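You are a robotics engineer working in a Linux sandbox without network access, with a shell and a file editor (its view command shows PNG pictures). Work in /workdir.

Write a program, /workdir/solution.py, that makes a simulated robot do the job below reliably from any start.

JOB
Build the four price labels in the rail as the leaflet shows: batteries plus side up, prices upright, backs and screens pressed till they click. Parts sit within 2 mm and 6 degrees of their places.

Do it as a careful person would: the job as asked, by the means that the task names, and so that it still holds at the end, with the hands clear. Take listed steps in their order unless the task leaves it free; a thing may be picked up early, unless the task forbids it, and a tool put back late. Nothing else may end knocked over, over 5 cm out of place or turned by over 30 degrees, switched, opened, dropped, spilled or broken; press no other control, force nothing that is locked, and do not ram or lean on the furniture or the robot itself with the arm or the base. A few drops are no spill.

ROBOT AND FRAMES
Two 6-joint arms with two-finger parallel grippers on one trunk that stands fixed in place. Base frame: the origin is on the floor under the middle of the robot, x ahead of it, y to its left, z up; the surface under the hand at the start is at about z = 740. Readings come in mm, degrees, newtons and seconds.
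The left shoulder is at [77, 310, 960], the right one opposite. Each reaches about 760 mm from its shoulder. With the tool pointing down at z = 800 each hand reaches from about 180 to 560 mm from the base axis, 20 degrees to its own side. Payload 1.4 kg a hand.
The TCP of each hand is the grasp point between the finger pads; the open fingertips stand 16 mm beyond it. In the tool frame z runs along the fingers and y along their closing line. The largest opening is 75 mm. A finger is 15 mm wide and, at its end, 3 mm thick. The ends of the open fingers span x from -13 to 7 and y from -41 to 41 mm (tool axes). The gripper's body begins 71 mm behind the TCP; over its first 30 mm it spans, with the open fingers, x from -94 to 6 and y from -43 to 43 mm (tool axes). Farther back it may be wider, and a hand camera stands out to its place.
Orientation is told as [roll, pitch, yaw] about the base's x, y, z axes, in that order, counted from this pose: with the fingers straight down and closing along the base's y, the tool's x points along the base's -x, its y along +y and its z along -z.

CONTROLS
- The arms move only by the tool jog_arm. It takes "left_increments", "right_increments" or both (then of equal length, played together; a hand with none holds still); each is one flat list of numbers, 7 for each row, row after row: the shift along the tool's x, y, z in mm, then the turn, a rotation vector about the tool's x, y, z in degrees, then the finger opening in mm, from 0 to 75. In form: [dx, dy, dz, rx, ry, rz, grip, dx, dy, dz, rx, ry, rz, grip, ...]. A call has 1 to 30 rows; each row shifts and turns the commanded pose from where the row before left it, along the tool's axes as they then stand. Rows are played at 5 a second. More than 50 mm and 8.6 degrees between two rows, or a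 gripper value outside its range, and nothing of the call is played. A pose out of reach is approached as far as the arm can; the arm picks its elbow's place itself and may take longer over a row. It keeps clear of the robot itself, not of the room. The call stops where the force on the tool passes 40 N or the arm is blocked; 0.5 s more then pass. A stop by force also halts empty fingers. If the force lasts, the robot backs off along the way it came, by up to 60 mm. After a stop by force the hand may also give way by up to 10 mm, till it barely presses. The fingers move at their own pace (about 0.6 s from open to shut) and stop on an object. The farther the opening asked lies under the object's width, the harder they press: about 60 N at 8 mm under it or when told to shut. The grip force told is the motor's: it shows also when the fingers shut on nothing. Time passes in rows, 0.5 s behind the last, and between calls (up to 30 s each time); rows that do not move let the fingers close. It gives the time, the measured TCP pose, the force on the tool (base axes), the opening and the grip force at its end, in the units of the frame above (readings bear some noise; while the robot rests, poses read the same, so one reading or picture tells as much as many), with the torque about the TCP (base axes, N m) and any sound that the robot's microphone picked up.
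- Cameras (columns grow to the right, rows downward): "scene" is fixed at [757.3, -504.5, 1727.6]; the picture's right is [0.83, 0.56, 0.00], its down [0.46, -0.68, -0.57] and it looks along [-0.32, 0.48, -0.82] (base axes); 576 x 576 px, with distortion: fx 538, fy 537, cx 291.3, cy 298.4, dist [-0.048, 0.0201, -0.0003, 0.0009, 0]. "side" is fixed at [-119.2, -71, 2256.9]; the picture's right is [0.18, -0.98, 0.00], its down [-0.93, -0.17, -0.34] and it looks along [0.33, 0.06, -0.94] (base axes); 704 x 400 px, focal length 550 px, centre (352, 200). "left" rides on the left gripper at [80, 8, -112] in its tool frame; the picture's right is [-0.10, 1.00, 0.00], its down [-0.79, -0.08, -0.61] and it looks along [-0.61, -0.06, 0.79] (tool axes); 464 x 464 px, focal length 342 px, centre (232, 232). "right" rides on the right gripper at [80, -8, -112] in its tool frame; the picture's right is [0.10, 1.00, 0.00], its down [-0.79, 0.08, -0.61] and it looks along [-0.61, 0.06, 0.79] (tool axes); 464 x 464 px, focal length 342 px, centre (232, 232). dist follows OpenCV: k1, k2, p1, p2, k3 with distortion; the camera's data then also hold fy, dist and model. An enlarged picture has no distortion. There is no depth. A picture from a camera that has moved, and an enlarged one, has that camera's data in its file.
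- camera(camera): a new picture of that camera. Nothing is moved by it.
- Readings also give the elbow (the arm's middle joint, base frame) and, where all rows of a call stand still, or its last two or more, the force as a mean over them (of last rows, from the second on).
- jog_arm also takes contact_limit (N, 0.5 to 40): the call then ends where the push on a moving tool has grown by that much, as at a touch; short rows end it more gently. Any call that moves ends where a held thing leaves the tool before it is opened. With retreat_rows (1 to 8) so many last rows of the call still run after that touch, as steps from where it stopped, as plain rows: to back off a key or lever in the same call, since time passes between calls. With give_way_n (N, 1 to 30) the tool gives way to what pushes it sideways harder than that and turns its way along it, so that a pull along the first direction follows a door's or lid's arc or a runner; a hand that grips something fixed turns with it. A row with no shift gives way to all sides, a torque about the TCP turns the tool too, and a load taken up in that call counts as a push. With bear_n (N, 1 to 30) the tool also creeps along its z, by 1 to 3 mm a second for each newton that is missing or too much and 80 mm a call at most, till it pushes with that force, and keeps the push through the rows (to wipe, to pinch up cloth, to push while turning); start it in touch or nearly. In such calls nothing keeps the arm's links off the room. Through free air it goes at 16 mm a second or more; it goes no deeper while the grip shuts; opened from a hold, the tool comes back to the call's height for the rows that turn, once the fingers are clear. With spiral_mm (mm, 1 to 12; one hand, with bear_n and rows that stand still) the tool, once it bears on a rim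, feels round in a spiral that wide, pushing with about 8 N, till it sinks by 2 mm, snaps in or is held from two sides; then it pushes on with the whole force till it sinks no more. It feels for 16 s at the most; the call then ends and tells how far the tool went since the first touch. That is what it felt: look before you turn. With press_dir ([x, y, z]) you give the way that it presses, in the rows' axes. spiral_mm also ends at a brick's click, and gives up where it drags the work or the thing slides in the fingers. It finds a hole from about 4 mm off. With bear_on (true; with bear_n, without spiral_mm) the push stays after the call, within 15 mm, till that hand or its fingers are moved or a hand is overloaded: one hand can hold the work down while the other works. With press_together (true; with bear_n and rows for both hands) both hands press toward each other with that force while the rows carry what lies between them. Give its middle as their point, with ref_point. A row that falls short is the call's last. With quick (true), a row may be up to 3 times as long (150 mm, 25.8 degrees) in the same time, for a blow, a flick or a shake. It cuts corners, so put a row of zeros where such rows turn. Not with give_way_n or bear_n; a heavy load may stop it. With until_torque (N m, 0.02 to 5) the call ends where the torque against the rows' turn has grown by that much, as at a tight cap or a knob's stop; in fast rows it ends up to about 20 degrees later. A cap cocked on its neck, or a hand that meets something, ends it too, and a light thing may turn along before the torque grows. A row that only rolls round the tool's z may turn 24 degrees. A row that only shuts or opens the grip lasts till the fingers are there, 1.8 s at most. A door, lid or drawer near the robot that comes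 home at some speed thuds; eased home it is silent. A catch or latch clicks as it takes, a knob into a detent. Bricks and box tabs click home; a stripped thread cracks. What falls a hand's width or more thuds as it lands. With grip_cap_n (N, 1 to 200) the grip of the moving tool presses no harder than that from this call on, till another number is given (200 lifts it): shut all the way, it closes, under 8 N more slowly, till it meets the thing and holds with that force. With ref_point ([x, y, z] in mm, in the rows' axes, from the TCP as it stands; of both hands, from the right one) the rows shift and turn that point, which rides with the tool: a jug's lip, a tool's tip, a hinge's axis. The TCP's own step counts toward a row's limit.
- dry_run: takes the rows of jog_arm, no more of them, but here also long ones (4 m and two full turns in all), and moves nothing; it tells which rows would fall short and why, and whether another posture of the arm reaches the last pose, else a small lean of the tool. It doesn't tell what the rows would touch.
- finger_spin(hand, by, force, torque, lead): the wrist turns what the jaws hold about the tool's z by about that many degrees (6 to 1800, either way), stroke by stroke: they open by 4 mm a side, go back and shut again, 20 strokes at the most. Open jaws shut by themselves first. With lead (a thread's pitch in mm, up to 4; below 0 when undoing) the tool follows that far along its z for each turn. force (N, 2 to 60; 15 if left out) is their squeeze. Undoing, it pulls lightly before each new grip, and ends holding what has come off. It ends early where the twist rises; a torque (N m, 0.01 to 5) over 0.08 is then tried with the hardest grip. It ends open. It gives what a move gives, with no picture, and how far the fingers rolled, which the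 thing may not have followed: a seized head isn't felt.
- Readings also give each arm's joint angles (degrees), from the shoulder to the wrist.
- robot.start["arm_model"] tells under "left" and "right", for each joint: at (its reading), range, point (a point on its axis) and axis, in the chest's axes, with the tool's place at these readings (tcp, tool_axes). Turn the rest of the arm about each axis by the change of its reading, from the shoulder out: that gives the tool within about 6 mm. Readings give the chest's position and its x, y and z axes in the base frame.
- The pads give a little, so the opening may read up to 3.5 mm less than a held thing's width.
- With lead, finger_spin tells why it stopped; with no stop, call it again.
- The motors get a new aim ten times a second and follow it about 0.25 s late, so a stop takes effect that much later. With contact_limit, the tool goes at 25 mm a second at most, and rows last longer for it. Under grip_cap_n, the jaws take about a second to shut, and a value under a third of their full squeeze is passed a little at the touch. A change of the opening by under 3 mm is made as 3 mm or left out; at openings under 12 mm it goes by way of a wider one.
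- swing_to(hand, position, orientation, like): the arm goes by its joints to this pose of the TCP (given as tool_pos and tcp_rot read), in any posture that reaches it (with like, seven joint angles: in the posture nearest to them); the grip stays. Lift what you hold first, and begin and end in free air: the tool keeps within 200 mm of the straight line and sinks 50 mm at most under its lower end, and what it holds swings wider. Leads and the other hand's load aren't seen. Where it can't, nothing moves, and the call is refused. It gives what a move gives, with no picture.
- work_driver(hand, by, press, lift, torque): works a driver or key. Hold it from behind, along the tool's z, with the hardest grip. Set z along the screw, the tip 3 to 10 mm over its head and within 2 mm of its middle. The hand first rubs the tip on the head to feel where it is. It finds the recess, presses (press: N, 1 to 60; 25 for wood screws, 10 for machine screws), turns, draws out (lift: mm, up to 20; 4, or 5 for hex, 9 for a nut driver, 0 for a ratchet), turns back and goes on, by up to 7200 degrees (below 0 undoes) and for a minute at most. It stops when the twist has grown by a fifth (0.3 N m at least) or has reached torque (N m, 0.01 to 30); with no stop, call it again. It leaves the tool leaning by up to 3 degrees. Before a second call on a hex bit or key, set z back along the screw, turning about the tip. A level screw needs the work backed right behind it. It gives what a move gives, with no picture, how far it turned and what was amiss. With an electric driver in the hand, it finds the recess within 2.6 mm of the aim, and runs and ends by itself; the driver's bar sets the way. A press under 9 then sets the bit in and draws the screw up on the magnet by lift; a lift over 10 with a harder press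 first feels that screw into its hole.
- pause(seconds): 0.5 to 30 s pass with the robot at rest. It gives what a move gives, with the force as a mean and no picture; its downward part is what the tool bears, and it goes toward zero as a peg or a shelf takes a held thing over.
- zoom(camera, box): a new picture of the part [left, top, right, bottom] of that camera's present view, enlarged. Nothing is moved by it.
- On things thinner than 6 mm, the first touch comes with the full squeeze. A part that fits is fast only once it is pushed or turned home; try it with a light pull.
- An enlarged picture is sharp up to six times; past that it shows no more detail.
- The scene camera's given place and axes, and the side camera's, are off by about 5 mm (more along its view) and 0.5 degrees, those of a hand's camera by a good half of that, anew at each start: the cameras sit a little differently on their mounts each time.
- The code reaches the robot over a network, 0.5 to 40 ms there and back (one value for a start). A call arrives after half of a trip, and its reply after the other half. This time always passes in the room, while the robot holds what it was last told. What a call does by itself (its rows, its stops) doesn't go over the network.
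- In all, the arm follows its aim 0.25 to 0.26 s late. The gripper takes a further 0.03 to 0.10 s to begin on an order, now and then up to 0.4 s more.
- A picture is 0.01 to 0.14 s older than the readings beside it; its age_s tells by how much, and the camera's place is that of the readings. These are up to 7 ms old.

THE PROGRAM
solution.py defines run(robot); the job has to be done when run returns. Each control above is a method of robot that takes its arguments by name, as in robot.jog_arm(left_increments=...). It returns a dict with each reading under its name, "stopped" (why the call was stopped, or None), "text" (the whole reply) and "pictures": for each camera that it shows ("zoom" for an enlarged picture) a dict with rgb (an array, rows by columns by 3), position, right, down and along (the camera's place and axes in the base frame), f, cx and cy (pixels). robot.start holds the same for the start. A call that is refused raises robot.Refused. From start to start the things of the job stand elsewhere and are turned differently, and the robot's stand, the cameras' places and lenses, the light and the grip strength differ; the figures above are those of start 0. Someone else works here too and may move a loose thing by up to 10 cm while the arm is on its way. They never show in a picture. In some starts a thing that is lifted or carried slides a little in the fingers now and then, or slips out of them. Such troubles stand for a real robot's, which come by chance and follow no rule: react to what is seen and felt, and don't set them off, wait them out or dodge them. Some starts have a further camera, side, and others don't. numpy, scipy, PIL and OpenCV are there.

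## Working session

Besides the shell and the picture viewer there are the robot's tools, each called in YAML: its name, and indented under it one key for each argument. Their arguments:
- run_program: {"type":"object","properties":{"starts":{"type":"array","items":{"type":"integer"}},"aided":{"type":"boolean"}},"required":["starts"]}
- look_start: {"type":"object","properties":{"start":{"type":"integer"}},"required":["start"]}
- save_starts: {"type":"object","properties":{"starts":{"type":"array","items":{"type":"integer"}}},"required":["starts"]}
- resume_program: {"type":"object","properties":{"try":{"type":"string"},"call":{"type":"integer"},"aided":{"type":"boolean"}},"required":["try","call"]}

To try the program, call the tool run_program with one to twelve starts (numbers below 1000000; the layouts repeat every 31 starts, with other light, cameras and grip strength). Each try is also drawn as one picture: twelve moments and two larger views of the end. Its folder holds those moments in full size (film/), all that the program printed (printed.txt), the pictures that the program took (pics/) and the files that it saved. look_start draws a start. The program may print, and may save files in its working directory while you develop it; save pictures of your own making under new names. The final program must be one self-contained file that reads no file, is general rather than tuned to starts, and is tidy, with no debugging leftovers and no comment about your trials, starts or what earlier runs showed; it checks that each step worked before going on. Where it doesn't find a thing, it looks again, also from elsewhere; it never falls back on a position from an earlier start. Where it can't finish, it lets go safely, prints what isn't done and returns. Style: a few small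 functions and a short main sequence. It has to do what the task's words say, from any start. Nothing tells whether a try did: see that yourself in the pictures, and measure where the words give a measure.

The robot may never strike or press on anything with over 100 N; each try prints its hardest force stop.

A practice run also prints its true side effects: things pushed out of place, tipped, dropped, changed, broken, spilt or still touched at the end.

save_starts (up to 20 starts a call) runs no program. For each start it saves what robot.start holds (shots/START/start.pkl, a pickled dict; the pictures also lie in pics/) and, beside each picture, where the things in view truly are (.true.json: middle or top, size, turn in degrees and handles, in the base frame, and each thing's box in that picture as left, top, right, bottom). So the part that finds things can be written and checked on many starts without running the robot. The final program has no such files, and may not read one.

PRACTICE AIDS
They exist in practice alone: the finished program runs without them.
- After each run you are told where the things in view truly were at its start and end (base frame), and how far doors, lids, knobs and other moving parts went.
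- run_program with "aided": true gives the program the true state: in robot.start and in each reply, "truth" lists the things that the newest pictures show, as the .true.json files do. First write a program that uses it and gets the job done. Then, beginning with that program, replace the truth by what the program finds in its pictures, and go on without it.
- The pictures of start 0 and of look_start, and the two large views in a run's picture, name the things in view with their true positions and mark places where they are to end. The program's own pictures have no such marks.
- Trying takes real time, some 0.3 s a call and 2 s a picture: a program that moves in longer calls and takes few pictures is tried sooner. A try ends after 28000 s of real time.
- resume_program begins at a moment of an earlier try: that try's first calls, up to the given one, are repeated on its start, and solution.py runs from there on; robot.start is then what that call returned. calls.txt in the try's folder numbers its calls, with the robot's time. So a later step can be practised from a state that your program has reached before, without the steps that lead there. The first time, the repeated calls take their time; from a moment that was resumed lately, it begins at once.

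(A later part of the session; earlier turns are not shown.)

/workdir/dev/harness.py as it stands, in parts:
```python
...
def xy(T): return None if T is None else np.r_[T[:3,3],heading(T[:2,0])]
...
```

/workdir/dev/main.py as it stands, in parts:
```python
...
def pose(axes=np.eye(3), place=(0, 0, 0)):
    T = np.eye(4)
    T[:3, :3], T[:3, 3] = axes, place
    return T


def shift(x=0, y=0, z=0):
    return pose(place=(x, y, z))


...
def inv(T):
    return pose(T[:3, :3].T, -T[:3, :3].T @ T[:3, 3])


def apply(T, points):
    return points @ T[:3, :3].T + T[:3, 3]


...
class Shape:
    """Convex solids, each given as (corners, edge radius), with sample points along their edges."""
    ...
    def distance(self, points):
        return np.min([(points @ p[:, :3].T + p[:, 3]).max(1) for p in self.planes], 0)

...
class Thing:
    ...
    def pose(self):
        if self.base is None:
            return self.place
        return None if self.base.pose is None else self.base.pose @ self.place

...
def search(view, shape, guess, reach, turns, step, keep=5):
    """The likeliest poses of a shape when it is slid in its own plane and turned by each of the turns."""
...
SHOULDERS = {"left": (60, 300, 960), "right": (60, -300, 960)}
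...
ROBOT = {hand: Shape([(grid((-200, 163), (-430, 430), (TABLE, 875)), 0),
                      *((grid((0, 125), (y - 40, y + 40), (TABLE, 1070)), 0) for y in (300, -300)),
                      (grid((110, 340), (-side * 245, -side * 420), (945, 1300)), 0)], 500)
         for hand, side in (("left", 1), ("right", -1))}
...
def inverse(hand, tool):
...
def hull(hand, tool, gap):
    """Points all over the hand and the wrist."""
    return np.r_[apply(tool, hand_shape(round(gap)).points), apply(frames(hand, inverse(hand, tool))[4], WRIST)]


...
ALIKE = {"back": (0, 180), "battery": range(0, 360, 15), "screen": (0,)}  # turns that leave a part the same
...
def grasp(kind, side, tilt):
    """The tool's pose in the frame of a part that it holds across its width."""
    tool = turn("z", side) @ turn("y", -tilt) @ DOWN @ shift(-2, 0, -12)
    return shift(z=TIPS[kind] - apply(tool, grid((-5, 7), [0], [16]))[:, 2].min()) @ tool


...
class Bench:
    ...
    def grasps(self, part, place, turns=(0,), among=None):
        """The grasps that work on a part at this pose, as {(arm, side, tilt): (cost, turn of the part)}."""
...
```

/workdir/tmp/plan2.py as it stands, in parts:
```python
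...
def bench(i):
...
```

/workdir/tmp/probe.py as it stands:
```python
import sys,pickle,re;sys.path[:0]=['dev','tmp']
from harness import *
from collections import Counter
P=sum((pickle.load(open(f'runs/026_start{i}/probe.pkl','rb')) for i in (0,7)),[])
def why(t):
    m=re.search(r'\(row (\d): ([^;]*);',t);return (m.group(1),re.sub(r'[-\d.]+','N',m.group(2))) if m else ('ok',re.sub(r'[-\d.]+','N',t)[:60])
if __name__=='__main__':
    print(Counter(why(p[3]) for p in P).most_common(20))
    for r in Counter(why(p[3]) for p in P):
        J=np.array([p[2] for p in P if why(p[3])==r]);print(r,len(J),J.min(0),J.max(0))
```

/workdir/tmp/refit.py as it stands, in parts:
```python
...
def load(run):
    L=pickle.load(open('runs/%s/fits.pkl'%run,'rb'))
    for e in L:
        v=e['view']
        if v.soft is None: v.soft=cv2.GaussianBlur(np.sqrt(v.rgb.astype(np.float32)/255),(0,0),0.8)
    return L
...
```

```bash
cd /workdir; cat src/f_job.py
```

```text
# ---------------------------------------------------------------- the job

TIPS = {"back": 9.5, "battery": 0, "screen": 5.5}  # height of the fingertips over a part's underside in a grasp
ALIKE = {"back": (0, 180), "battery": range(0, 360, 15), "screen": (0,)}  # turns that leave a part the same
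TILTS = (0, 10, 20, 30, 40, -10, -20)
WINDOW = [82, 20, 382, 320]  # the part of a hand's picture round the fingertips
HOVER = 30
OUTLOOKS = [(230, 320, 15, 10), (330, 320, 15, 20), (270, 110, -20, 0), (330, 110, -20, 20)]  # x, y, yaw, tilt


def grasp(kind, side, tilt):
    """The tool's pose in the frame of a part that it holds across its width."""
    tool = turn("z", side) @ turn("y", -tilt) @ DOWN @ shift(-2, 0, -12)
    return shift(z=TIPS[kind] - apply(tool, grid((-5, 7), [0], [16]))[:, 2].min()) @ tool


def outlook(arm, x, y, yaw, tilt):
    """A pose high over the arm's own side of the table; the first of the outlooks is its home."""
    side = np.sign(SHOULDERS[arm.hand][1])
    return shift(x, side * y, TABLE + 230) @ turn("z", side * yaw) @ turn("y", -tilt) @ DOWN


def home(arm):
    return outlook(arm, *OUTLOOKS[0])


class Bench:
    """The table with all that is known to be on it, and the steps of the work."""

    def __init__(self, robot):
        self.arms = [Arm(robot, hand) for hand in SHOULDERS]
        self.cameras = [Camera(robot, name) for name in ("scene", "side") if name in robot.start["pictures"]]
        self.rail, self.board = Thing("rail", rail_shape()), Thing("board", board_shape(), "wood")
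        self.leaflet = Thing("leaflet", leaflet_shape())
        self.parts = ([Thing("back", back_shape(length), colour) for colour, (length, _) in LABELS.items()]
                      + [Thing("battery", battery_shape(), colour) for colour in LABELS]
                      + [Thing("screen", screen_shape(length), colour) for colour, (length, _) in LABELS.items()])
        self.things = [self.rail, self.board, self.leaflet] + self.parts  # all but the parts that are built in
        self.tried = []  # the grasps chosen so far; one that had to be repeated gives way to others

    def seat(self, part):
        return self.rail.pose @ shift(LABELS[part.colour][1], 0, SEAT[part.kind])

    def accept(self, part):
        """From now on the part counts as a piece of the rail."""
        self.rail.shape = self.rail.shape.joined(part.shape, inv(self.rail.pose) @ self.seat(part))
        self.things.remove(part)

    def room(self, points, but=None):
        """How far these points stay from the things on the table."""
        return np.min([np.full(len(points), 500)] + [thing.shape.distance(apply(inv(thing.pose), points))
                      for thing in self.things if thing.pose is not None and thing is not but], 0)

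    # ---- moving about

    def travel(self, arm, goal, part=None):
        """Take the hand to a pose over the top of things, with the other arm out of its way."""
        for other in self.arms:
            if other is not arm:
                self.park(other)
        self.route(arm, goal, part)

    def park(self, arm):
        if np.linalg.norm((arm.pose - home(arm))[:3, 3]) > 30:
            self.route(arm, home(arm))

    def route(self, arm, goal, part=None):
        def swept(tool):
            load = apply(tool @ arm.held, part.shape.corners) if part else np.empty((0, 3))
            return np.r_[hull(arm.hand, tool, arm.opening), load]

        here = forward(arm.hand, arm.goal)
        start, end = (shift(z=max(0, TABLE + 58 - swept(T)[:, 2].min())) @ T for T in (here, goal))
        least = min(15, *(self.room(swept(T), part).min() - 3 for T in (start, end)))
        middle = shift(330, (start[1, 3] + end[1, 3]) / 2, TABLE + 130) @ DOWN
        for stops in ([start, end], [start, middle, end]):
            across = [joints for a, b in zip(stops, stops[1:]) for joints in arm.line(a, b, 35)]
            poses = [forward(arm.hand, joints) for joints in across]
            if all(leeway(arm.hand, T) > -4 and self.room(swept(T), part).min() > least for T in poses):
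                break
        up = arm.line(here, start, 20) if start[2, 3] > here[2, 3] + 2 else []
        down = arm.line(end, goal, 20) if end[2, 3] > goal[2, 3] + 2 else []
        arm.play(arm.lead(up + across + down + [inverse(arm.hand, goal)] * 2))

    def hover(self, arm, tool, part=None):
        self.travel(arm, shift(z=RISE) @ tool, part)
        self.settle(arm, tool, 3.5)

    def settle(self, arm, tool, within):
        if leeway(arm.hand, tool) < -8:
            raise Mishap(f"the {arm.hand} arm can't reach so far")
        for _ in range(3):
            arm.approach(tool)
            if np.linalg.norm((arm.pose - tool)[:3, 3]) < within:
                return

    # ---- finding things

    def scan(self, camera):
        """Look for the things whose place is not known, first in the whole picture and then closely."""
        wide = camera.look([self.leaflet])
        if self.leaflet.pose is None:
            place, match = sweep(wide, self.leaflet.shape, 700, (-120, -90, -60))
            self.leaflet.put(place if match > 0.5 else None)
        hints = [(paint, place, length, width) for paint, place, length, width in patches(wide)
                 if (150 < length < 300 and 20 < width < 80 if paint == "wood" else 40 < length < 130 and 30 < width < 100)]
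        if self.rail.pose is None:
            hints.insert(0, (None, sweep(wide, self.rail.shape, 390, (-120, -90, -60, 60, 90, 120))[0], 380, 60))
        for paint, guess, length, width in sorted(hints, key=lambda hint: hint[0] == "white"):
            wanted = [thing for thing in self.things
                      if thing.colour == paint and thing.pose is None and thing.kind not in ("leaflet", "battery")]
            if wanted and self.room(guess[None, :3, 3] + (0, 0, 5))[0] > 0:
                close = camera.look(self.things, wide.window(apply(guess, box(length + 50, width + 50, 0, 22))))
                for thing in wanted:
                    place = recognise(close, thing, guess, camera.doubt)
                    if place is not None:
                        place = camera.level(place) @ place
                        thing.put(shift(*place[:2, 3], TABLE) @ turn("z", heading(place[:2, 0])))
                        break

    def find(self, wanted):
        """Look until these things are found: from the fixed cameras, then with a hand here and there."""
        for spot, arm in [(None, None)] + list(product(OUTLOOKS, self.arms)):
            if all(thing.pose is not None for thing in wanted):
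                return
            if arm:
                arm.gap = 75
                self.travel(arm, outlook(arm, *spot))
            for camera in self.cameras + [arm] * bool(arm):
                if any(thing.pose is None for thing in wanted):
                    self.scan(camera)

    def prepare(self):
        """Measure the hands' cameras, find everything and give each label the battery that lies nearest to it."""
        for arm in self.arms:
            arm.swing(home(arm))
            arm.calibrate()
        self.find([thing for thing in self.things if thing.kind != "battery"])
        if self.rail.pose is None or self.board.pose is None:
            raise Mishap("the rail or the battery board is not found")
        posts = sorted((self.board.pose @ shift(x, 0, POST_TOP) for x in POSTS), key=lambda T: (inv(self.rail.pose) @ T)[0, 3])
        for battery, post in zip([part for part in self.parts if part.kind == "battery"], posts):
            battery.put(post, self.board)

    # ---- looking closely

    def sight(self, arm, view, thing, reach):
        """Measure a thing on the table near its known place, and level the arm's readings by it."""
        doubt = LOOSE if thing in self.parts else LEVEL
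        place, match = fit(view, thing.shape, thing.pose, reach, yaws(5 if reach > 8 else 0), doubt)
        if match < 0.62:
            place, match = best([(place, match), refit(view, thing.shape, place, doubt)])
        if match < (0.5 if thing in self.parts else 0.4):
            raise Mishap(f"the {thing} is not where it was expected", thing)
        correction = arm.level(place, thing.pose)
        view.camera = correction @ view.camera
        thing.put(correction @ place)

    def sight_on_base(self, arm, view, part, reach):
        self.sight(arm, view, part.base, reach)
        doubt = (4, 4, 0.3, 0.1, 0.1, 0.01) if part.kind == "battery" else (4, 4, 2, 4, 4, 4)
        place, match = fit(view, part.shape, part.pose, 6, doubt=doubt)
        if match < 0.4:
            raise Mishap(f"the {part} is not where it was expected", part)
        part.put(place, part.base)

    def sight_held(self, arm, view, part):
        """Measure how the part sits in the fingers, searching farther only if it seems to have slid."""
        guess = arm.pose @ arm.held
        doubt = (2, 0.5, 0.5, 0.1, 0.5, 0.01) if part.kind == "battery" else (4, 1, 3, 0.6, 4, 0.6)
        place, match = fit(view, part.shape, guess, 4, doubt=doubt, step=0.8)
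        if match < 0.65:
            pitches = [turn("y", a) for a in range(-12, 13, 4)]
            others = [fit(view, part.shape, guess @ shift(z=z), 10, pitches, doubt, 0.8) for z in (-3, 0, 3)]
            place, match = best([(place, match + 0.1)] + others)
        if match < 0.45:
            raise Mishap(f"the {part} is not seen in the fingers")
        arm.held = inv(arm.pose) @ place

    def inspect(self, arm, part):
        """Tell if the part that was just let go of lies in its seat; otherwise note where it lies."""
        part.put(self.seat(part), self.rail)
        view = arm.look(self.things, WINDOW)
        self.sight(arm, view, self.rail, 14)
        place, match = refine(view, part.shape, part.pose, (1, 1, 0.5, 0.3, 0.3, 0.5))
        miss = untwist(inv(part.pose) @ place)
        if match > 0.5 and np.abs(miss[:2]).max() < 2.5:
            return True
        place, match = fit(view, part.shape, part.pose @ shift(z=3), 15, yaws(10, 5), (4, 4, 2, 6, 6, 4))
        part.put(*((place, self.rail) if match > 0.5 else (None,)))
        return False

    # ---- planning

    def grasps(self, part, place, turns=(0,), among=None):
        """The grasps that work on a part at this pose, as {(arm, side, tilt): (cost, turn of the part)}."""
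        found = {}
        for key, turned in product(among or product(self.arms, (0, 180), TILTS), turns):
            arm, side, tilt = key
            tool = place @ turn("z", turned) @ grasp(part.kind, side, tilt)
            spare = min(leeway(arm.hand, tool), leeway(arm.hand, shift(z=HOVER + RISE) @ tool))
            if spare > 0:
                hand = hull(arm.hand, tool, WIDTH[part.kind] + 18)
                room = (self.room(hand, part) + np.clip(place[2, 3] + 16 - hand[:, 2], 0, 8)).min()
                cost = (tilt / 15) ** 2 + max(0, 3 - spare / 5) + max(0, 8 - room) / 2 + 2 * self.tried.count((part, key))
                if room > 2 and cost < found.get(key, (np.inf,))[0]:
                    found[key] = cost, turned
        return found

    def free_spots(self, part):
        """Poses on the table with room all round for the part, those in easy reach first."""
        places = grid(range(250, 500, 20), range(-360, 361, 20), [TABLE + 3])
        spare = self.room(places, part) - np.abs(part.shape.corners[:, 0]).max() - 22
        cost = np.hypot(places[:, 0] - 330, 0.7 * places[:, 1]) - 3 * spare.clip(0, 20)
        chosen = []
        for k in np.argsort(cost):
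            if spare[k] > 0 and all(np.linalg.norm(places[k] - other) > 45 for other in chosen):
                chosen.append(places[k])
        return [shift(x, y, TABLE) @ turn("z", yaw) for x, y, _ in chosen[:14] for yaw in range(0, 360, 30)]

    def plan(self, part):
        """How to take the part next: (arm, the tool's pose in the part's frame, where to put it down or None)."""
        alike = ALIKE[part.kind]
        picks, puts = self.grasps(part, part.pose, alike), self.grasps(part, self.seat(part))
        ways = [(picks[key][0] + 2 * puts[key][0], key, None) for key in picks if key in puts]
        if picks and min((way[0] for way in ways), default=np.inf) > 12:
            firsts, seconds = (sorted(keys, key=keys.get)[:5] for keys in (picks, puts))
            for spot in self.free_spots(part):
                downs = self.grasps(part, spot, among=firsts)
                ups = downs and self.grasps(part, spot, alike[::3] if len(alike) > 2 else alike, seconds)
                rest = min((ups[key][0] + 2 * puts[key][0] for key in ups), default=50)
                ways += [(12 + picks[key][0] + downs[key][0] + rest, key, spot) for key in downs]
        if not ways:
            return None, None, None
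        cost, (arm, side, tilt), spot = min(ways, key=lambda way: way[0])
        part.put(part.pose @ turn("z", picks[arm, side, tilt][1]), part.base)
        self.tried.append((part, (arm, side, tilt)))
        return arm, grasp(part.kind, side, tilt), spot

    def plan_drag(self, part):
        """How to draw a part nearer with the shut fingertips: (arm, the tool's pose in its frame, the shift)."""
        arm = min(self.arms, key=lambda arm: np.linalg.norm(part.pose[:3, 3] - SHOULDERS[arm.hand]))
        outward, ways = heading(part.pose[:3, 3] - SHOULDERS[arm.hand]), []
        half = part.shape.corners.max(0)[:2] - 9
        for (x, y), tilt, swung, spin in product(grid((-half[0], 0, half[0]), (-half[1], 0, half[1])),
                                                 range(0, 61, 10), (0, -20, 20), (0, -45, 45, -90, 90)):
            tool = turn("z", outward + swung) @ turn("y", -tilt) @ DOWN @ turn("z", spin)
            tool = shift(*apply(part.pose, np.array([x, y, TOP[part.kind] + 2]))) @ tool @ shift(-1, 0, -15)
            spare = min(leeway(arm.hand, tool), leeway(arm.hand, shift(z=HOVER + RISE) @ tool))
            if spare > 0:
                hand = hull(arm.hand, tool, 0)
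                room = min(self.room(hand, part).min(), hand[:, 2].min() - TABLE)
                ways.append(((tilt / 15) ** 2 + abs(spin) / 45 + np.hypot(x, y) / 15 + max(0, 5 - spare / 4)
                             + 2 * max(0, 9 - room), tool))
        if not ways:
            raise Mishap(f"the {part} is out of reach")
        tool, outline = min(ways, key=lambda way: way[0])[1], apply(part.pose, part.shape.points[::5])
        pulls = [(turn("z", outward + aside) @ shift(-length))[:3, 3]
                 for length in (100, 70, 40) for aside in (0, -20, 20, -40, 40, -60, 60)]
        least = min(15, self.room(outline, part).min() - 1)
        for pull in pulls:
            if all(self.room(outline + share * pull, part).min() > least for share in np.linspace(0.2, 1.2, 6)):
                return arm, inv(part.pose) @ tool, shift(*pull)
        raise Mishap(f"the {part} is hemmed in")

    # ---- handling

    def drag(self, part):
        arm, touch, pull = self.plan_drag(part)
        arm.gap = 60
        self.hover(arm, shift(z=HOVER) @ part.pose @ touch)
        self.sight(arm, arm.look(self.things, WINDOW), part, 30)
        tool, arm.gap = part.pose @ touch, 0
        self.settle(arm, shift(z=8) @ tool, 3)
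        arm.push([(shift(z=4) @ tool, 0), (tool, 0), (tool, 2), (tool, 4)])
        arm.move(pull @ tool, 8, force=4)
        arm.move(shift(z=40) @ pull @ tool)
        part.put(None)

    def pick(self, arm, part, grip):
        arm.gap = WIDTH[part.kind] + 18
        self.hover(arm, shift(z=HOVER) @ part.pose @ grip)
        view = arm.look(self.things, WINDOW)
        if part.base:
            self.sight_on_base(arm, view, part, 30)
        else:
            self.sight(arm, view, part, 30)
        self.settle(arm, part.pose @ grip, 1.3 if part.kind == 'battery' else 2.5)
        arm.grip(0)
        if abs(arm.opening - WIDTH[part.kind] + 1) > 3.5:
            raise Mishap(f"the fingers missed the {part}", part)
        held = inv(arm.pose) @ part.pose
        arm.held = shift(y=-held[1, 3]) @ pose(inv(grip)[:3, :3], held[:3, 3])
        part.put(None)

    def align(self, arm, part):
        """Hold the part just over its seat, going by sight."""
        self.hover(arm, shift(z=RIM[part.kind] + 15) @ self.seat(part) @ inv(arm.held), part)
        for attempt in range(5):
            view = arm.look(self.things, WINDOW)
            self.sight_held(arm, view, part)
            view.blockers.append((part.shape, arm.pose @ arm.held, 1))
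            self.sight(arm, view, self.rail, 4 if attempt else 30)
            goal = self.seat(part) @ shift(z=RIM[part.kind] + 4)
            miss = untwist(inv(goal) @ arm.pose @ arm.held)
            if (np.abs(miss) < (1.2, 1.2, 2.5, 1.5, 1.5, 1)).all():
                return
            self.settle(arm, goal @ inv(arm.held), 1.5)
        raise Mishap(f"the {part} can't be lined up with its seat")

    def lower(self, arm, place, height):
        """Lower the held part from this height until it bears lightly on what is under it."""
        tool = place @ inv(arm.held)
        arm.push([(shift(z=z) @ tool, 0) for z in np.arange(height, -1, -2)] + [(tool, 2), (tool, 3)])
        return tool

    def let_go(self, arm, part):
        arm.grip(WIDTH[part.kind] + 18)
        arm.held = None
        arm.move(shift(z=30) @ arm.pose)
        if arm.adrift:
            arm.swing(shift(z=10) @ arm.pose)

    def put_down(self, arm, part, spot):
        self.travel(arm, shift(z=14) @ spot @ inv(arm.held), part)
        self.lower(arm, spot @ shift(z=-2), 12)
        part.put(spot)
        self.let_go(arm, part)

    def insert(self, arm, part):
        arm.snapped = False
        tool = self.lower(arm, self.seat(part), RIM[part.kind] + 2)
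        if part.kind != "battery":
            if arm.pose[2, 3] - tool[2, 3] > 3.3:
                arm.feel(20)
            else:
                arm.press(tool, 22)
        self.let_go(arm, part)

    def press_home(self, arm, part, grip):
        """Press on the middle of a part that lies in its seat with the shut fingers."""
        tool = self.seat(part) @ shift(z=TOP[part.kind] - TIPS[part.kind]) @ grip
        self.travel(arm, shift(z=HOVER) @ tool)
        arm.gap = 0
        arm.approach(shift(z=10) @ tool)
        arm.push([(shift(z=z) @ tool, 0) for z in range(8, -1, -2)])
        arm.press(tool, 34)
        arm.move(shift(z=25) @ tool)
        arm.grip(WIDTH[part.kind] + 18)

    def advance(self, part):
        """Take the part one move nearer to its seat, or into it."""
        arm, grip, spot = self.plan(part)
        if arm is None:
            return self.drag(part)
        self.pick(arm, part, grip)
        if spot is not None:
            return self.put_down(arm, part, spot)
        self.align(arm, part)
        self.insert(arm, part)
        seated = self.inspect(arm, part)
        if part.kind != "battery" and not arm.snapped and part.pose is not None:
            self.press_home(arm, part, grip)
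            seated = self.inspect(arm, part)
        if part.kind == "battery" and seated or part.kind != "battery" and arm.snapped:
            self.accept(part)

    def recover(self, part):
        """Get the hands empty and up in the clear."""
        for arm in self.arms:
            if arm.held is not None and arm.opening > WIDTH[part.kind] - 6:
                if arm.adrift:
                    arm.swing(shift(z=20) @ arm.pose)
                spots = [(-leeway(arm.hand, spot @ inv(arm.held)), spot) for spot in self.free_spots(part)]
                self.put_down(arm, part, min(spots, key=lambda item: item[0])[1])
            elif arm.adrift or arm.gap == 0:
                self.let_go(arm, part)

    def install(self, part):
        for _ in range(8):
            try:
                self.find([self.rail, part.base or part])
                if part.pose is None or self.rail.pose is None:
                    break
                self.advance(part)
            except Mishap as mishap:
                print(f"Trying again: {mishap}.")
                self.recover(part)
                for thing in mishap.lost:
                    thing.put(None)
            if part not in self.things:
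                return
        raise Mishap(f"the {part} is " + ("not found" if part.pose is None else "not in its seat"))


def run(robot):
    bench = Bench(robot)
    try:
        bench.prepare()
        for part in bench.parts:
            bench.install(part)
    except Mishap as mishap:
        print(f"Stopping: {mishap}. Not built in:", ", ".join(str(part) for part in bench.parts if part in bench.things))
    for arm in bench.arms:
        bench.park(arm)
```

```bash
cd /workdir; cat solution.py; ls tmp; cat tmp/plan2.py; ls shots; ls runs; cat tmp/ov.py
```

```text
import sys; sys.path.insert(0,'/workdir/dev')
from harness import *
import harness as H
def run(robot):
    b=Bench(robot);rng=np.random.default_rng(int(robot.start['left_tool_pos'][0]*10));out=[]
    for a in b.arms: a.swing(home(a))
    for a in b.arms:
        sg=1 if a.hand=='left' else -1
        a.swing(shift(380,sg*200,900)@DOWN)
        n=0
        while n<450:
            x=rng.uniform(185,300) if n%2 else rng.uniform(250,720)
            T=shift(x,sg*rng.uniform(-320,600),rng.uniform(752,880))@turn('z',rng.uniform(-180,180))@turn('y',-rng.uniform(-25,42))@DOWN
            j=inverse(a.hand,T)
            if leeway(a.hand,T)<-6 or j[2]<22 or (n%4==0 and leeway(a.hand,T)>12): continue
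            mid=forward(a.hand,inverse(a.hand,shift(380,T[1,3]/2+sg*100,900)@DOWN)*.5+j*.5) if x>300 else forward(a.hand,np.r_[inverse(a.hand,shift(110,0,20)@T)[:3],inverse(a.hand,shift(110,0,20)@T)[3:].clip(-75,75)])
            rows=[*untwist(inv(a.aim)@mid).tolist(),50,*untwist(inv(mid)@T).tolist(),50]
            try: t=robot.dry_run(**{a.hand+'_increments':rows})['text']
            except robot.Refused as e: t='REFUSED '+str(e)
            out.append((a.hand,T,j,t));n+=1
        a.swing(home(a))
    pickle.dump(out,open('probe.pkl','wb'))
an1.py
an2.py
an3.py
blob.py
col.py
cov.py
cov2.py
f_job_old.py
fit1.py
fit2.py
fit3.py
fit4.py
fit5.py
hullpic.py
lay.png
lay.py
lay2.py
leaf.py
leaf2.py
ls9.py
m.png
m2.png
m3.png
m9.py
mont.py
o0.txt
o1.txt
ov.py
plan1.py
plan2.py
probe.py
probe2.py
railba.pkl
railfits.pkl
reach.py
rec.py
rect.py
refit.py
rel.py
res1.py
sc0.png
sc12.png
sc18.png
sc6.png
st.py
t1.py
t2.py
tops.py
vis.py
wide.py
import sys,pickle,time;sys.path[:0]=['dev','tmp']
from harness import *
from lay2 import things
def bench(i):
    class R: start=pickle.load(open(f'shots/{i}/start.pkl','rb'))
    b=Bench(R);T=things(i);D={t['name']:t for t in T}
    for p in b.things:
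        if p.kind!='battery' and name_of(p) in D: p.put(truth_pose(D[name_of(p)]))
    if b.leaflet.pose is None:
        for c in ('side','scene'):
            p=R.start['pictures'][c];P,m=sweep(View(p,camera_pose(p),[]),b.leaflet.shape,700,(-120,-90,-60))
            if m>0.6: b.leaflet.put(P);break
    return b
if __name__=='__main__':
  b=bench(0);print([(leeway(a.hand,outlook(a,*o)),inverse(a.hand,outlook(a,*o))) for a in b.arms[:1] for o in OUTLOOKS])
  for i in (5,6,8,10,13,16,18,20,22,24,25,29):
    b=bench(i)
    for p in b.parts:
        if p.kind=='battery' or b.grasps(p,p.pose,ALIKE[p.kind]): continue
        t0=time.time()
        try: a,t,pull=b.plan_drag(p)
        except Mishap as m: print(i,m);continue
        T=p.pose@t;h=hull(a.hand,T,0);print(i,p,'%.0f'%np.linalg.norm((p.pose[:3,3]-SHOULDERS[a.hand])[:2]),t[:3,3],'tilt %.0f'%np.degrees(np.arccos(-T[2,2])),inverse(a.hand,T),'room %.0f'%b.room(h,p).min(),'low %.0f'%(h[len(h)//3:,2].min()-TABLE),pull[:2,3],'%.1f'%(time.time()-t0),end=' ')
        p.put(pull@p.pose);print(len(b.grasps(p,p.pose,ALIKE[p.kind])))
0
1
10
11
12
13
14
15
16
17
18
19
2
20
21
22
23
24
25
26
27
28
29
3
30
31
32
33
4
5
6
7
8
9
003_start0
004_start0
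005_start0
006_start0
007_start0
008_start0
009_start0
009_start10
009_start13
009_start2
009_start20
009_start7
010_start2
011_start2
012_start2
013_start2
014_start2
015_start2
016_start2
017_start2
018_start12
018_start2
019_start11
019_start2
020_start2
021_start2
022_start36
022_start39
022_start44
022_start47
022_start49
022_start55
023_start0
023_start11
023_start13
023_start16
023_start22
023_start30
023_start7
023_start9
024_start0
024_start24
024_start5
024_start8
025_start0
026_start0
026_start7
"""overlay fits: ov.py run out cols n1 n2 ..."""
import sys,pickle;sys.path.insert(0,'/workdir/dev')
from main import *
from PIL import Image
def draw(e,scale=1.0):
    v=e['view'];v.camera=e['cam'];v.blockers=e['blockers']
    im=cv2.resize(v.rgb,None,fx=scale,fy=scale,interpolation=cv2.INTER_AREA if scale<1 else cv2.INTER_CUBIC).copy()
    return im
def dots(im,e,scale,col):
    v=e['view'];v.camera=e['cam'];v.blockers=e['blockers']
    p,t=v.edges(e['shape'],e['place'])
    for u in (v.pixels(apply(e['place'],p))+0.5)*scale: im[int(u[1]),int(u[0])]=col
if __name__=='__main__':
    L=pickle.load(open('runs/%s/fits.pkl'%sys.argv[1],'rb'));cols=int(sys.argv[2]);size=int(sys.argv[3]);ims=[]
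    for n in map(int,sys.argv[4:]):
        E=[e for e in L if e['n']==n];sc=size/E[0]['view'].rgb.shape[0];im=draw(E[0],sc);best={}
        for e in E:
            k=len(e['shape'].points)
            if k not in best or e['match']>best[k]['match']: best[k]=e
        for e,c in zip(best.values(),[(255,0,255),(0,255,255),(255,255,0),(255,0,0)]*9): dots(im,e,sc,c)
        cv2.putText(im,'%d '%n+' '.join('%.2f'%e['match'] for e in best.values()),(3,12),0,0.4,(255,255,0));ims.append(im[:size,:size])
    while len(ims)%cols: ims.append(ims[0]*0)
    Image.fromarray(np.vstack([np.hstack(ims[i:i+cols]) for i in range(0,len(ims),cols)])).save('tmp/m.png')
```

View /workdir/start0/pics/000_scene.png

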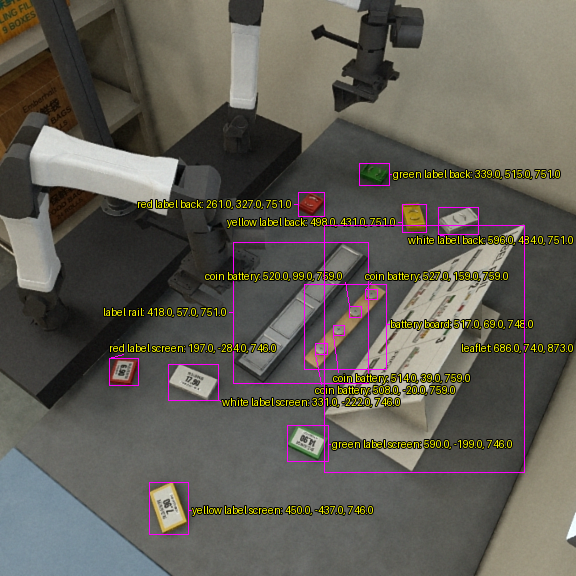

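```bash
cd /workdir; cat tmp/probe2.py; python - <<'E'
import pickle,sys,collections,re
sys.path[:0]=['dev','tmp']
from harness import *
D=[]
for r in ('025_start0','026_start0','026_start7'):
    D+=pickle.load(open(f'runs/{r}/probe.pkl','rb'))
print(len(D))
c=collections.Counter(re.sub(r'[-\d.]+','#',d[3])[:230] for d in D)
for k,v in c.most_common(14): print(v,k.replace('\n',' | '))
E
```

```text
from probe import *
D=[p for p in P if why(p[3])[0] in('ok','2') and 'other' not in why(p[3])[1] and p[1][0,3]<420]
y=np.array([why(p[3])[0]=='2' for p in D]);short=np.array([float(re.search(r'short by ([\d.]+)',p[3]).group(1)) if k else 0 for p,k in zip(D,y)])
CAM=grid((74,102),(-16,16),(-134,-106));TUBE=np.vstack([apply(shift(-44,0,0),cylinder(32,z,z+25))[::5] for z in(-110,-160,-210)]);MOT=grid((-105,-70),(-30,30),(-30,0,30))
TOOL=np.r_[hand_shape(50).points,CAM,TUBE];names=['hand']*len(hand_shape(50).points)+['cam']*8+['tube']*len(TUBE)+['motor']*len(MOT)
H=np.array([np.r_[apply(p[1],TOOL),apply(frames(p[0],p[2])[4],MOT)] for p in D]);print(H.shape,y.sum())
def dist(H,q): 
    slab=np.maximum.reduce([H[...,0]-q[0],q[1]-H[...,2],H[...,2]-q[2],np.abs(H[...,1])-q[3]])
    col=np.maximum.reduce([H[...,0]-q[4],np.abs(np.abs(H[...,1])-300)-q[5],q[2]-H[...,2],H[...,2]-q[6]])
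    return np.minimum(slab,col)
def cost(q):
    d=dist(H,q).min(1);return (1/(1+np.exp(-np.where(y,d,-d)/3))).sum()
q=np.array([160,830,890,420,130,50,1050.])
for step in(16,8,4,2):
  for it in range(3):
    for k in range(7):
        for s in(-step,step):
            r=q.copy();r[k]+=s
            if cost(r)<cost(q): q=r
dd=dist(H,q);d=dd.min(1);print(q,((d<0)!=y).sum())
for k in np.argsort(-d*y)[:10]: T=D[k][1];print('missed %.0f short %.0f'%(d[k],short[k]),T[:3,3],names[dd[k].argmin()],H[k][dd[k].argmin()],D[k][2],D[k][0])
for k in np.argsort(d*~y)[:10]: T=D[k][1];print('false %.0f'%d[k],T[:3,3],names[dd[k].argmin()],H[k][dd[k].argmin()],apply(inv(T),H[k][dd[k].argmin()]))Traceback (most recent call last):
  File "<stdin>", line 6, in <module>
FileNotFoundError: [Errno 2] No such file or directory: 'runs/025_start0/probe.pkl'
```

```bash
cd /workdir; cat tmp/probe.py; ls runs/026_start0 runs/025_start0; cat > tmp/probe3.py <<'E'
from probe import *
D=[p for p in P if why(p[3])[0] in('ok','2') and 'other' not in why(p[3])[1] and p[1][0,3]<420]
y=np.array([why(p[3])[0]=='2' for p in D]);short=np.array([float(re.search(r'short by ([\d.]+)',p[3]).group(1)) if k else 0 for p,k in zip(D,y)])
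print(len(D),y.sum())
import collections
print(collections.Counter(why(p[3])[1] for p in P).most_common(12))
for k in range(2):
    d=np.array([Shape(ROBOT_[p[0]].solids[[slice(0,1),slice(1,3)][k]],500).distance(hull(p[0],p[1],50)).min() for p in D]) if 0 else None
import main
S=main.ROBOT['left'].solids
deck=Shape(S[:1],500);col=Shape(S[1:3],500)
H=[hull(p[0],p[1],50) for p in D]
d1=np.array([deck.distance(h).min() for h in H]);d2=np.array([col.distance(h).min() for h in H])
for nm,d,o in(('deck',d1,d2),('col',d2,d1)):
  for lo in range(-40,30,5):
    m=(d>=lo)&(d<lo+5)&(o>5);print(nm,lo,m.sum(),y[m].sum(),np.round(short[m&y]))
E
cd tmp; python probe3.py
```

```text
import sys,pickle,re;sys.path[:0]=['dev','tmp']
from harness import *
from collections import Counter
P=sum((pickle.load(open(f'runs/026_start{i}/probe.pkl','rb')) for i in (0,7)),[])
def why(t):
    m=re.search(r'\(row (\d): ([^;]*);',t);return (m.group(1),re.sub(r'[-\d.]+','N',m.group(2))) if m else ('ok',re.sub(r'[-\d.]+','N',t)[:60])
if __name__=='__main__':
    print(Counter(why(p[3]) for p in P).most_common(20))
    for r in Counter(why(p[3]) for p in P):
        J=np.array([p[2] for p in P if why(p[3])==r]);print(r,len(J),J.min(0),J.max(0))
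runs/025_start0:
calls.txt
film
film.png
log.txt
pics
printed.txt
solution.py

runs/026_start0:
calls.txt
film
film.png
pics
printed.txt
probe.pkl
solution.pyTraceback (most recent call last):
  File "/workdir/tmp/probe3.py", line 1, in <module>
    from probe import *
  File "/workdir/tmp/probe.py", line 2, in <module>
    from harness import *
ModuleNotFoundError: No module named 'harness'
```

```bash
cd /workdir; python tmp/probe3.py
```

```text
1363 231
[('every row is in reach', 1537), ("the arm would meet the robot's body", 234), ('the arm would meet the other arm', 29)]
deck -40 7 7 [34. 79. 53. 38. 66. 35. 64.]
deck -35 11 11 [48. 60. 53. 34. 40. 42. 41. 30. 22. 56. 30.]
deck -30 13 13 [25. 37. 21. 25. 37. 32. 28. 21. 32. 27. 46. 26. 21.]
deck -25 31 31 [21. 22. 42. 26. 35. 13. 20. 22. 14. 12. 20. 20. 16. 14. 14. 22. 14. 20. 34. 24. 34. 26. 17. 14. 33. 34. 29. 31. 21. 27. 38.]
deck -20 27 21 [15. 14. 12. 16. 17. 14. 28.  8. 18. 24. 28. 20. 24. 23.  5. 22. 45. 25. 38. 14. 27.]
deck -15 34 27 [18. 22. 14. 19.  3. 17. 11. 10. 16. 13. 20. 25. 17.  6. 12. 30. 12.  7. 13. 27. 11. 36. 13.  7. 14. 13.  5.]
deck -10 42 31 [15.  3. 23.  9.  8.  3.  3.  3. 15. 14. 16. 19. 10.  8. 18. 11.  6.  5. 14. 20.  5.  7. 18. 23. 17. 13. 10. 39.  7.  3. 10.]
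deck -5 40 16 [ 3. 13.  3.  6.  9.  3. 12.  9.  6. 10.  6.  5.  8. 32.  5.  3.]
deck 0 62 6 [ 3.  5. 12. 16. 10. 10.]
deck 5 60 0 []
deck 10 44 0 []
deck 15 67 0 []
deck 20 60 0 []
deck 25 71 0 []
col -40 0 0 []
col -35 0 0 []
col -30 0 0 []
col -25 2 2 [26. 51.]
col -20 2 2 [17. 42.]
col -15 2 1 [42.]
col -10 1 1 [6.]
col -5 4 0 []
col 0 4 0 []
col 5 2 0 []
col 10 10 0 []
col 15 5 0 []
col 20 9 0 []
col 25 14 0 []
```

```bash
cd /workdir; cat tmp/lay2.py | head -20; python - <<'E'
import sys;sys.path[:0]=['dev','tmp']
from plan2 import *
import main
for i in range(31):
    b=bench(i)
    for p in b.parts:
        if p.kind=='battery': continue
        d=min(np.linalg.norm((p.pose[:3,3]-SHOULDERS[a.hand])[:2]) for a in b.arms)
        if p.pose[0,3]<250:
            g=b.grasps(p,p.pose,ALIKE[p.kind])
            print(i,p,xy(p.pose),'%.0f'%d,len(g),sorted((round(float(v[0]),1),k[0].hand[0],k[2]) for k,v in g.items())[:3])
b=bench(6);p=b.parts[2];a=b.arms[0]
for side,tilt in product((0,180),(0,10,-10,-20,-30)):
    T=p.pose@grasp('back',side,tilt);print(side,tilt,inverse('left',T),main.ROBOT['left'].distance(hull('left',T,60)).min(),inverse('left',shift(z=50)@T))
E
```

```text
import json,pickle,glob,sys
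import numpy as np
from PIL import Image, ImageDraw
def things(i):
    d={}
    for f in glob.glob(f'shots/{i}/pics/*.true.json'):
        for t in json.load(open(f))['things']:
            d[(t['name'],tuple(t['centre']))]=t
    return list(d.values())
if __name__=='__main__':
  S=0.33
  W=Image.new('RGB',(int(1400*S)*4,int(900*S)*8),'white')
  D=ImageDraw.Draw(W)
  for i in range(32):
    s=pickle.load(open(f'shots/{i}/start.pkl','rb'))
    T=things(i)
    ox=(i%4)*int(1400*S);oy=(i//4)*int(900*S)
    P=lambda x,y:(ox+(700-y)*S,oy+(880-x)*S)
    D.rectangle([ox,oy,ox+1400*S,oy+900*S],outline='black')
    D.text((ox+3,oy+3),str(i),fill='black')
0 red label's screen [ 197. -284.  740.  -62.] 138 0 []
6 red label's back [212. 358. 740. -78.] 163 0 []
7 red label's back [210. 449. 740.  61.] 211 4 [(1.5, 'l', -10), (1.5, 'l', -10), (1.8, 'l', -20)]
12 white label's back [242. 303. 740. -55.] 182 6 [(0.4, 'l', -10), (0.4, 'l', -10), (1.3, 'l', 0)]
13 white label's back [ 247.   74.  740. -129.] 293 14 [(0.4, 'l', -10), (0.4, 'l', -10), (1.3, 'l', 0)]
13 yellow label's back [ 219.  298.  740. -169.] 159 4 [(1.8, 'l', -20), (1.8, 'l', -20), (1.8, 'l', -10)]
13 red label's screen [ 244. -229.  740.  135.] 197 2 [(0.4, 'r', -10), (1.8, 'r', -20)]
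14 red label's screen [ 228. -115.  740. -155.] 250 6 [(1.8, 'l', -20), (1.8, 'r', -20), (2.2, 'l', -10)]
27 white label's screen [ 229. -307.  740.  -86.] 169 0 []
28 green label's back [238. 345. 740.  13.] 184 4 [(1.0, 'l', -10), (1.0, 'l', -10), (1.8, 'l', -20)]
28 green label's screen [ 246. -261.  740. -157.] 190 2 [(1.6, 'r', -10), (1.8, 'r', -20)]
28 white label's screen [229. -74. 740. 145.] 282 3 [(1.8, 'l', -10), (1.8, 'r', -20), (1.8, 'r', -10)]
30 yellow label's back [246.  40. 740. -35.] 320 12 [(0.5, 'l', -10), (0.5, 'l', -10), (0.5, 'r', -10)]
30 green label's screen [ 248. -351.  740. -126.] 195 5 [(0.3, 'r', 0), (0.4, 'r', -10), (1.8, 'r', -20)]
0 0 [  4.6   3.2 160.2  16.5   0.   82.6] -18.345683613169825 [  4.6 -10.9 155.1  35.9   0.   82.6]
0 10 [ 15.8   1.2 159.8  19.7  10.   93.9] -21.961449395864094 [ 15.8 -12.3 154.3  38.7  10.   93.9]
0 -10 [ -5.6   8.4 158.5  16.2  -9.5  72.1] -15.24620095779943 [ -5.6  -6.  154.2  34.9  -9.5  72.1]
0 -20 [-14.2  16.3 154.9  18.  -17.9  62.4] -12.215625348430137 [-14.2   1.9 151.9  35.3 -17.9  62.4]
0 -30 [-20.9  25.7 149.8  21.9 -24.8  53.3] -9.34603929140738 [-20.9  11.7 148.4  37.3 -24.8  53.3]
180 0 [ 35.9   5.8 157.2  17.    0.  -66.1] -27.909621390786725 [ 35.9  -7.4 152.3  35.1   0.  -66.1]
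180 10 [ 25.8   1.3 159.7  16.6  -9.7 -76. ] -28.10330852875302 [ 25.8 -12.2 154.2  35.6  -9.7 -76. ]
180 -10 [ 44.2  12.5 152.9  20.    8.4 -57.4] -28.110724487788644 [ 44.2  -0.4 149.   36.7   8.4 -57.4]
180 -20 [ 50.8  20.7 147.3  24.8  15.5 -49.4] -28.14031590327022 [ 50.8   8.4 144.8  39.7  15.5 -49.4]
180 -30 [ 55.8  29.9 140.9  31.   21.2 -42.1] -28.143388075678786 [ 55.8  18.1 139.7  43.9  21.2 -42.1]
```

```bash
cd /workdir; grep -n -A14 "PLAN red label's screen" runs/023_start0/log.txt | cut -c1-220 | head -50; python - <<'E'
import sys;sys.path[:0]=['dev','tmp']
from plan2 import *
import main
from probe import P,why
for i,k in((0,10),(27,9)):
  b=bench(i);p=b.parts[k];print(p)
  for side,tilt in product((0,180),(10,0,-10,-20,-30)):
    T=p.pose@grasp('screen',side,tilt);h=hull('right',T,60);d=main.ROBOT['right'].distance(h);print(side,tilt,inverse('right',T),'%.0f'%d.min(),h[d.argmin()],apply(inv(T),h[d.argmin()]))
print('ok but modelled inside')
for p in P:
    if why(p[3])[0]=='ok':
        h=hull(p[0],p[1],50);d=main.ROBOT[p[0]].distance(h)
        if d.min()<-9: print('%.0f'%d.min(),h[d.argmin()],apply(inv(p[1]),h[d.argmin()]))
print('bad but modelled outside')
for p in P:
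    if 'body' in why(p[3])[1] and why(p[3])[0]=='2':
        h=hull(p[0],p[1],50);d=main.ROBOT[p[0]].distance(h)
        if d.min()>-3: print('%.0f'%d.min(),h[d.argmin()],apply(inv(p[1]),h[d.argmin()]),re.search(r'short by ([\d.]+)',p[3]).group(1))
E
```

```text
red label's screen
0 10 [  1.3  -2.7 165.3  12.8   8.9  63. ] -35 [ 128.1 -299.3  833.8] [  6.  -68.  -73.5]
0 0 [ -8.8   4.3 160.9  14.8   0.   53.2] -28 [ 135.1 -312.4  835. ] [  6.  -68.  -73.5]
0 -10 [-16.5  12.5 154.9  19.7  -7.1  45. ] -21 [ 142.1 -325.6  835.6] [  6.  -68.  -73.5]
0 -20 [-22.2  21.8 147.9  25.9 -12.6  38. ] -14 [ 148.9 -338.4  833.4] [  6.  -68.  -73.5]
0 -30 [-26.4  31.5 140.4  33.2 -16.9  31.8] -8 [ 154.9 -333.8  803.2] [  6.4 -60.5 -44. ]
180 10 [  12.4   -3.   165.6   20.1   -9.6 -105.8] -41 [ 122.  -279.3  820.2] [-48.9  64.  -50. ]
180 0 [ 26.1  -2.5 167.8  14.6   0.  -91.9] -48 [  99.2 -231.8  827.5] [-90.   61.8 -66. ]
180 -10 [ 39.5   2.9 167.4  11.7   9.8 -78.4] -64 [  93.5 -221.1  811.5] [-90.   61.8 -66. ]
180 -20 [ 50.8  12.3 164.5  11.3  18.4 -65.9] -64 [  97.1 -240.9  803.7] [-60.  68. -66.]
180 -30 [ 59.5  23.3 159.6  13.9  25.2 -54.7] -66 [  81.5 -211.7  809. ] [-72.  68. -96.]
white label's screen
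0 10 [ -7.1   3.9 158.6  15.6   9.8  78.7] -3 [ 159.7 -290.4  848.6] [  6.  -68.  -88.5]
0 0 [-17.1   7.9 156.4  15.7   0.   68.9] -2 [ 160.9 -307.8  835. ] [  6.  -68.  -73.5]
0 -10 [-25.5  14.  152.5  18.5  -8.7  60.1] -1 [ 161.9 -322.6  835.6] [  6.  -68.  -73.5]
0 -20 [-32.2  21.9 147.2  23.1 -16.   52.1] -0 [ 162.9 -337.2  833.4] [  6.  -68.  -73.5]
0 -30 [-37.3  30.8 140.8  29.2 -22.1  44.6] 1 [ 163.9 -350.9  828.5] [  6.  -68.  -73.5]
180 10 [  2.5   3.8 158.7  17.8 -10.  -91.5] -7 [ 155.9 -236.2  850.5] [-90.   68.  -73.5]
180 0 [ 13.2   6.1 158.7  15.2   0.  -80.8] -8 [ 154.7 -220.   835. ] [-90.   68.  -73.5]
180 -10 [ 22.9  11.2 156.6  15.5   9.5 -70.8] -9 [ 153.6 -204.   833.7] [-90.   68.  -88.5]
180 -20 [ 30.9  18.8 152.7  17.9  17.8 -61.6] -10 [ 152.7 -191.2  814.6] [-90.   68.  -88.5]
180 -30 [ 37.3  27.8 147.4  22.4  24.7 -52.9] -11 [ 152.1 -182.1  793.5] [-90.   68.  -88.5]
ok but modelled inside
-19 [140.9 164.1 855.7] [ 102.   -8. -106.]
-16 [147.2 284.7 857.1] [ 102.   -8. -106.]
-21 [ 305.  -266.3  986.4] [   1.8   99.7 -198.3]
-17 [ 303.1 -261.7 1004.9] [ -77.3 -104.6 -134.3]
-18 [144.6 344.7 806.6] [-90.   68.  -88.5]
-12 [ 231.5 -257.   975.7] [ -52.7 -109.4 -198.3]
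-28 [ 285.9 -274.3  973. ] [ -36.1  109.5 -198.3]
-11 [ 294.6 -255.8 1036.4] [-150.2  -27.9 -134.3]
-24 [ 273.5 -269.4  980.2] [ -35.8  109.5 -198.3]
-16 [137.7 409.5 859. ] [  95.  -16. -106.]
-37 [ 265.4 -298.6  981.8] [-134.5   62.2 -198.3]
-15 [148.2 321.  806.2] [-90.   68.  -88.5]
-28 [ 250.2 -273.3 1025.4] [   9.6  -95.8 -198.3]
-13 [111.5 326.7 912.6] [ 102.  -16. -127.]
-25 [298.3 269.7 973.4] [-90.   61.8 -66. ]
-25 [ 259.1  270.1 1030. ] [ -43.3 -109.8 -198.3]
-9 [285.7 256.2 954.4] [-90.   68.  -88.5]
-31 [ 308.7  283.7 1024.1] [-148.9  -32.4 -198.3]
-14 [222.9 259.3 997.9] [-146.5  -39.2 -134.3]
-14 [126.5  79.4 860.6] [ 102.   -8. -106.]
-14 [ 110.9 -325.4  915. ] [  74.   16. -113.]
-10 [152.8 -14.7 861.8] [ 102.   16. -113.]
-19 [ 296.7  263.7 1019.5] [-153.6    6.8 -198.3]
-17 [ 280.5 -261.6 1057.7] [ -28.   108.6 -198.3]
-10 [ 135.7 -123.7  865.2] [  74.    8. -106.]
-13 [149.9  66.7 859.6] [ 102.    8. -106.]
-22 [ 310.7 -267.  1035.9] [-133.9   63.  -134.3]
-26 [ 266.3 -270.7  997.3] [ -22.  -107.6 -198.3]
-19 [126.8  10.4 856.3] [ 102.   -8. -106.]
-10 [150.   77.9 864.9] [ 102.   16. -113.]
-30 [ 292.5 -284.8  975.3] [-131.8   65.8 -134.3]
-16 [ 143.1 -105.   859.1] [ 102.   -8. -106.]
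-14 [ 258.5 -258.6  983.8] [ -29.9 -108.9 -134.3]
-12 [ 186.9 -256.8  961. ] [ 102.  -16. -127.]
-12 [141.  170.  862.9] [ 102.   -8. -106.]
-40 [ 250.  -289.3  985.1] [-147.8   35.6 -198.3]
-34 [ 240.7 -278.6 1013.8] [  -8.9 -104.  -198.3]
-30 [ 310.3  276.4 1006.9] [ -27.3 -108.5 -198.3]
-27 [ 313.1  279.8 1027.6] [-132.8  -64.5 -134.3]
-33 [244.3 278.3 995.9] [-151.8   20.6 -198.3]
-38 [ 287.1  282.9 1038.9] [-106.8   90.  -134.3]
-11 [ 65.2 -83.  864.2] [ 102.   -8. -106.]
-31 [309.4 282.6 990.2] [ -37.5  109.6 -198.3]
-19 [278.6 279.4 963.7] [-109.5  -88.1 -198.3]
bad but modelled outside
-1 [161.5 429.5 874.4] [  6.   61.8 -66. ] 3.0
-2 [160.7  13.4 870.8] [  6.4 -34.4  -8. ] 13.0
-2 [160.6 258.9 862.7] [  0.3 -59.  -50. ] 3.0
4 [167.4  73.6 865.1] [ 6.4 29.3  6.8] 3.0
5 [168.  364.  871.7] [ 6.4 34.4 -8. ] 5.0
-0 [163.  235.3 865.6] [  6.4 -34.4  -8. ] 9.0
-1 [162.4 -40.  871.7] [-13.6  30.9  -2. ] 12.0
1 [163.7 104.9 858.2] [-90.   61.8 -66. ] 12.0
0 [163.2 -15.4 849.4] [-51.5 -56.2 -45.2] 16.0
-2 [161.3 120.3 867. ] [  6.4  48.5 -32. ] 5.0
1 [164.4 -65.1 865.1] [-12.5 -29.3   6.8] 10.0
-2 [ 161.3 -292.   863.5] [  6.4 -26.4  15.6] 5.0
-2 [159.3  65.7 873.1] [  6.4  48.5 -32. ] 3.0
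2 [ 165.5 -377.   865.6] [ 6.4 29.4  6.8] 10.0grep: runs/023_start0/log.txt: No such file or directory
```

```bash
cd /workdir; grep -n -A14 "red label's screen" runs/023_start0/printed.txt | cut -c1-200 | head -40; ls runs/023_start0
```

```text
calls.txt
film
film.png
fits.pkl
pics
printed.txt
solution.py
survey.pkl
```

```bash
cd /workdir; tail -30 runs/023_start0/printed.txt | cut -c1-200; cat runs/023_start0/solution.py | head -30; for d in runs/024*; do echo $d; cat $d/printed.txt | cut -c1-600; done
```

```text
[25 2] 9 23
[25 2] pictures 23 real 76 s
import sys; sys.path.insert(0,'/workdir/dev')
from harness import *
import harness as H
def run(robot):
    robot=start(robot,False);b=Bench(robot);out=[];truth={}
    def look(c,w=None):
        p,=(robot.zoom(camera=c,box=w) if w else robot.camera(camera=c))['pictures'].values()
        for t in robot.truth: truth[t['name'],tuple(t['centre']) if 'coin' in t['name'] else 0]=t
        return View(p,camera_pose(p),[])
    try:
        for a in b.arms: a.swing(b.home(a))
        for c in ('scene','side'):
            if c not in robot.start['pictures']: continue
            v=look(c);out.append((c,'wide',None,v))
            P,m=sweep(v,b.rail.shape,390,(-120,-90,-60,60,90,120))
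            out.append((c,'rail',P,look(c,v.window(apply(P,box(430,110,0,22))))))
            for name,P,l,w in patches(v):
                if (150<l<300 and 20<w<80 if name=='wood' else 40<l<130 and 30<w<100):
                    out.append((c,name,P,look(c,v.window(apply(P,box(l+50,w+50,0,22))))))
    except Exception: traceback.print_exc(file=sys.stdout)
    finally:
        for o in out: o[3].soft=None
        say([o[1] for o in out if o[1] not in('green','red','yellow')].count('white'),len(out))
        pickle.dump((out,list(truth.values())),open('survey.pkl','wb'));H.LOG.clear();finish()
runs/024_start0
57:white back can't be lined up with its seat.; 117:press; 222:fingers missed green screen.; 235:fingers missed green screen.; 248:fingers missed green screen.; 261:fingers missed green screen.; 274:fingers missed green screen.; 287:fingers missed green screen.; 300:fingers missed green screen.; 302:Stopping: green screen is not found. Not built in: green screen, white | 78 pictures, 478 s
runs/024_start24
90:press; 116:WRONG yellow back [ 0.1 -2.1  0.   0.   0. ]; 167:white battery can't be lined up with its seat.; 204:white battery can't be lined up with its seat.; 241:white battery can't be lined up with its seat.; 278:white battery can't be lined up with its seat.; 315:white battery can't be lined up with its seat.; 352:white battery can't be lined up with its seat.; 389:white battery can't be lined up with its seat.; 425:white battery can't be lined up with its seat.; 429:Stopping: white battery is not in its seat. Not built in: white batter | 88 pictures, 735 s
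runs/024_start5
19:green back is not where it was expected.; 24:green back is not where it was expected.; 29:green back is not where it was expected.; 34:green back is not where it was expected.; 39:green back is not where it was expected.; 44:green back is not where it was expected.; 49:green back is not where it was expected.; 54:green back is not where it was expected.; 54:Stopping: green back is not found. Not built in: green back, white bac | 35 pictures, 96 s
runs/024_start8
35:drag; 44:left arm stopped in row 4 (left hand): arm was blocked; commanded pose; 47:drag; 67:fingers missed white back.; 71:drag; 77:left arm stopped in row 12 (left hand): arm was blocked; commanded pos; 80:drag; 96:fingers missed white back.; 107:fingers missed white back.; 113:left arm stopped in row 13 (left hand): arm was blocked; commanded pos; 116:Stopping: white back is not in its seat. Not built in: white back, red | 37 pictures, 197 s
```

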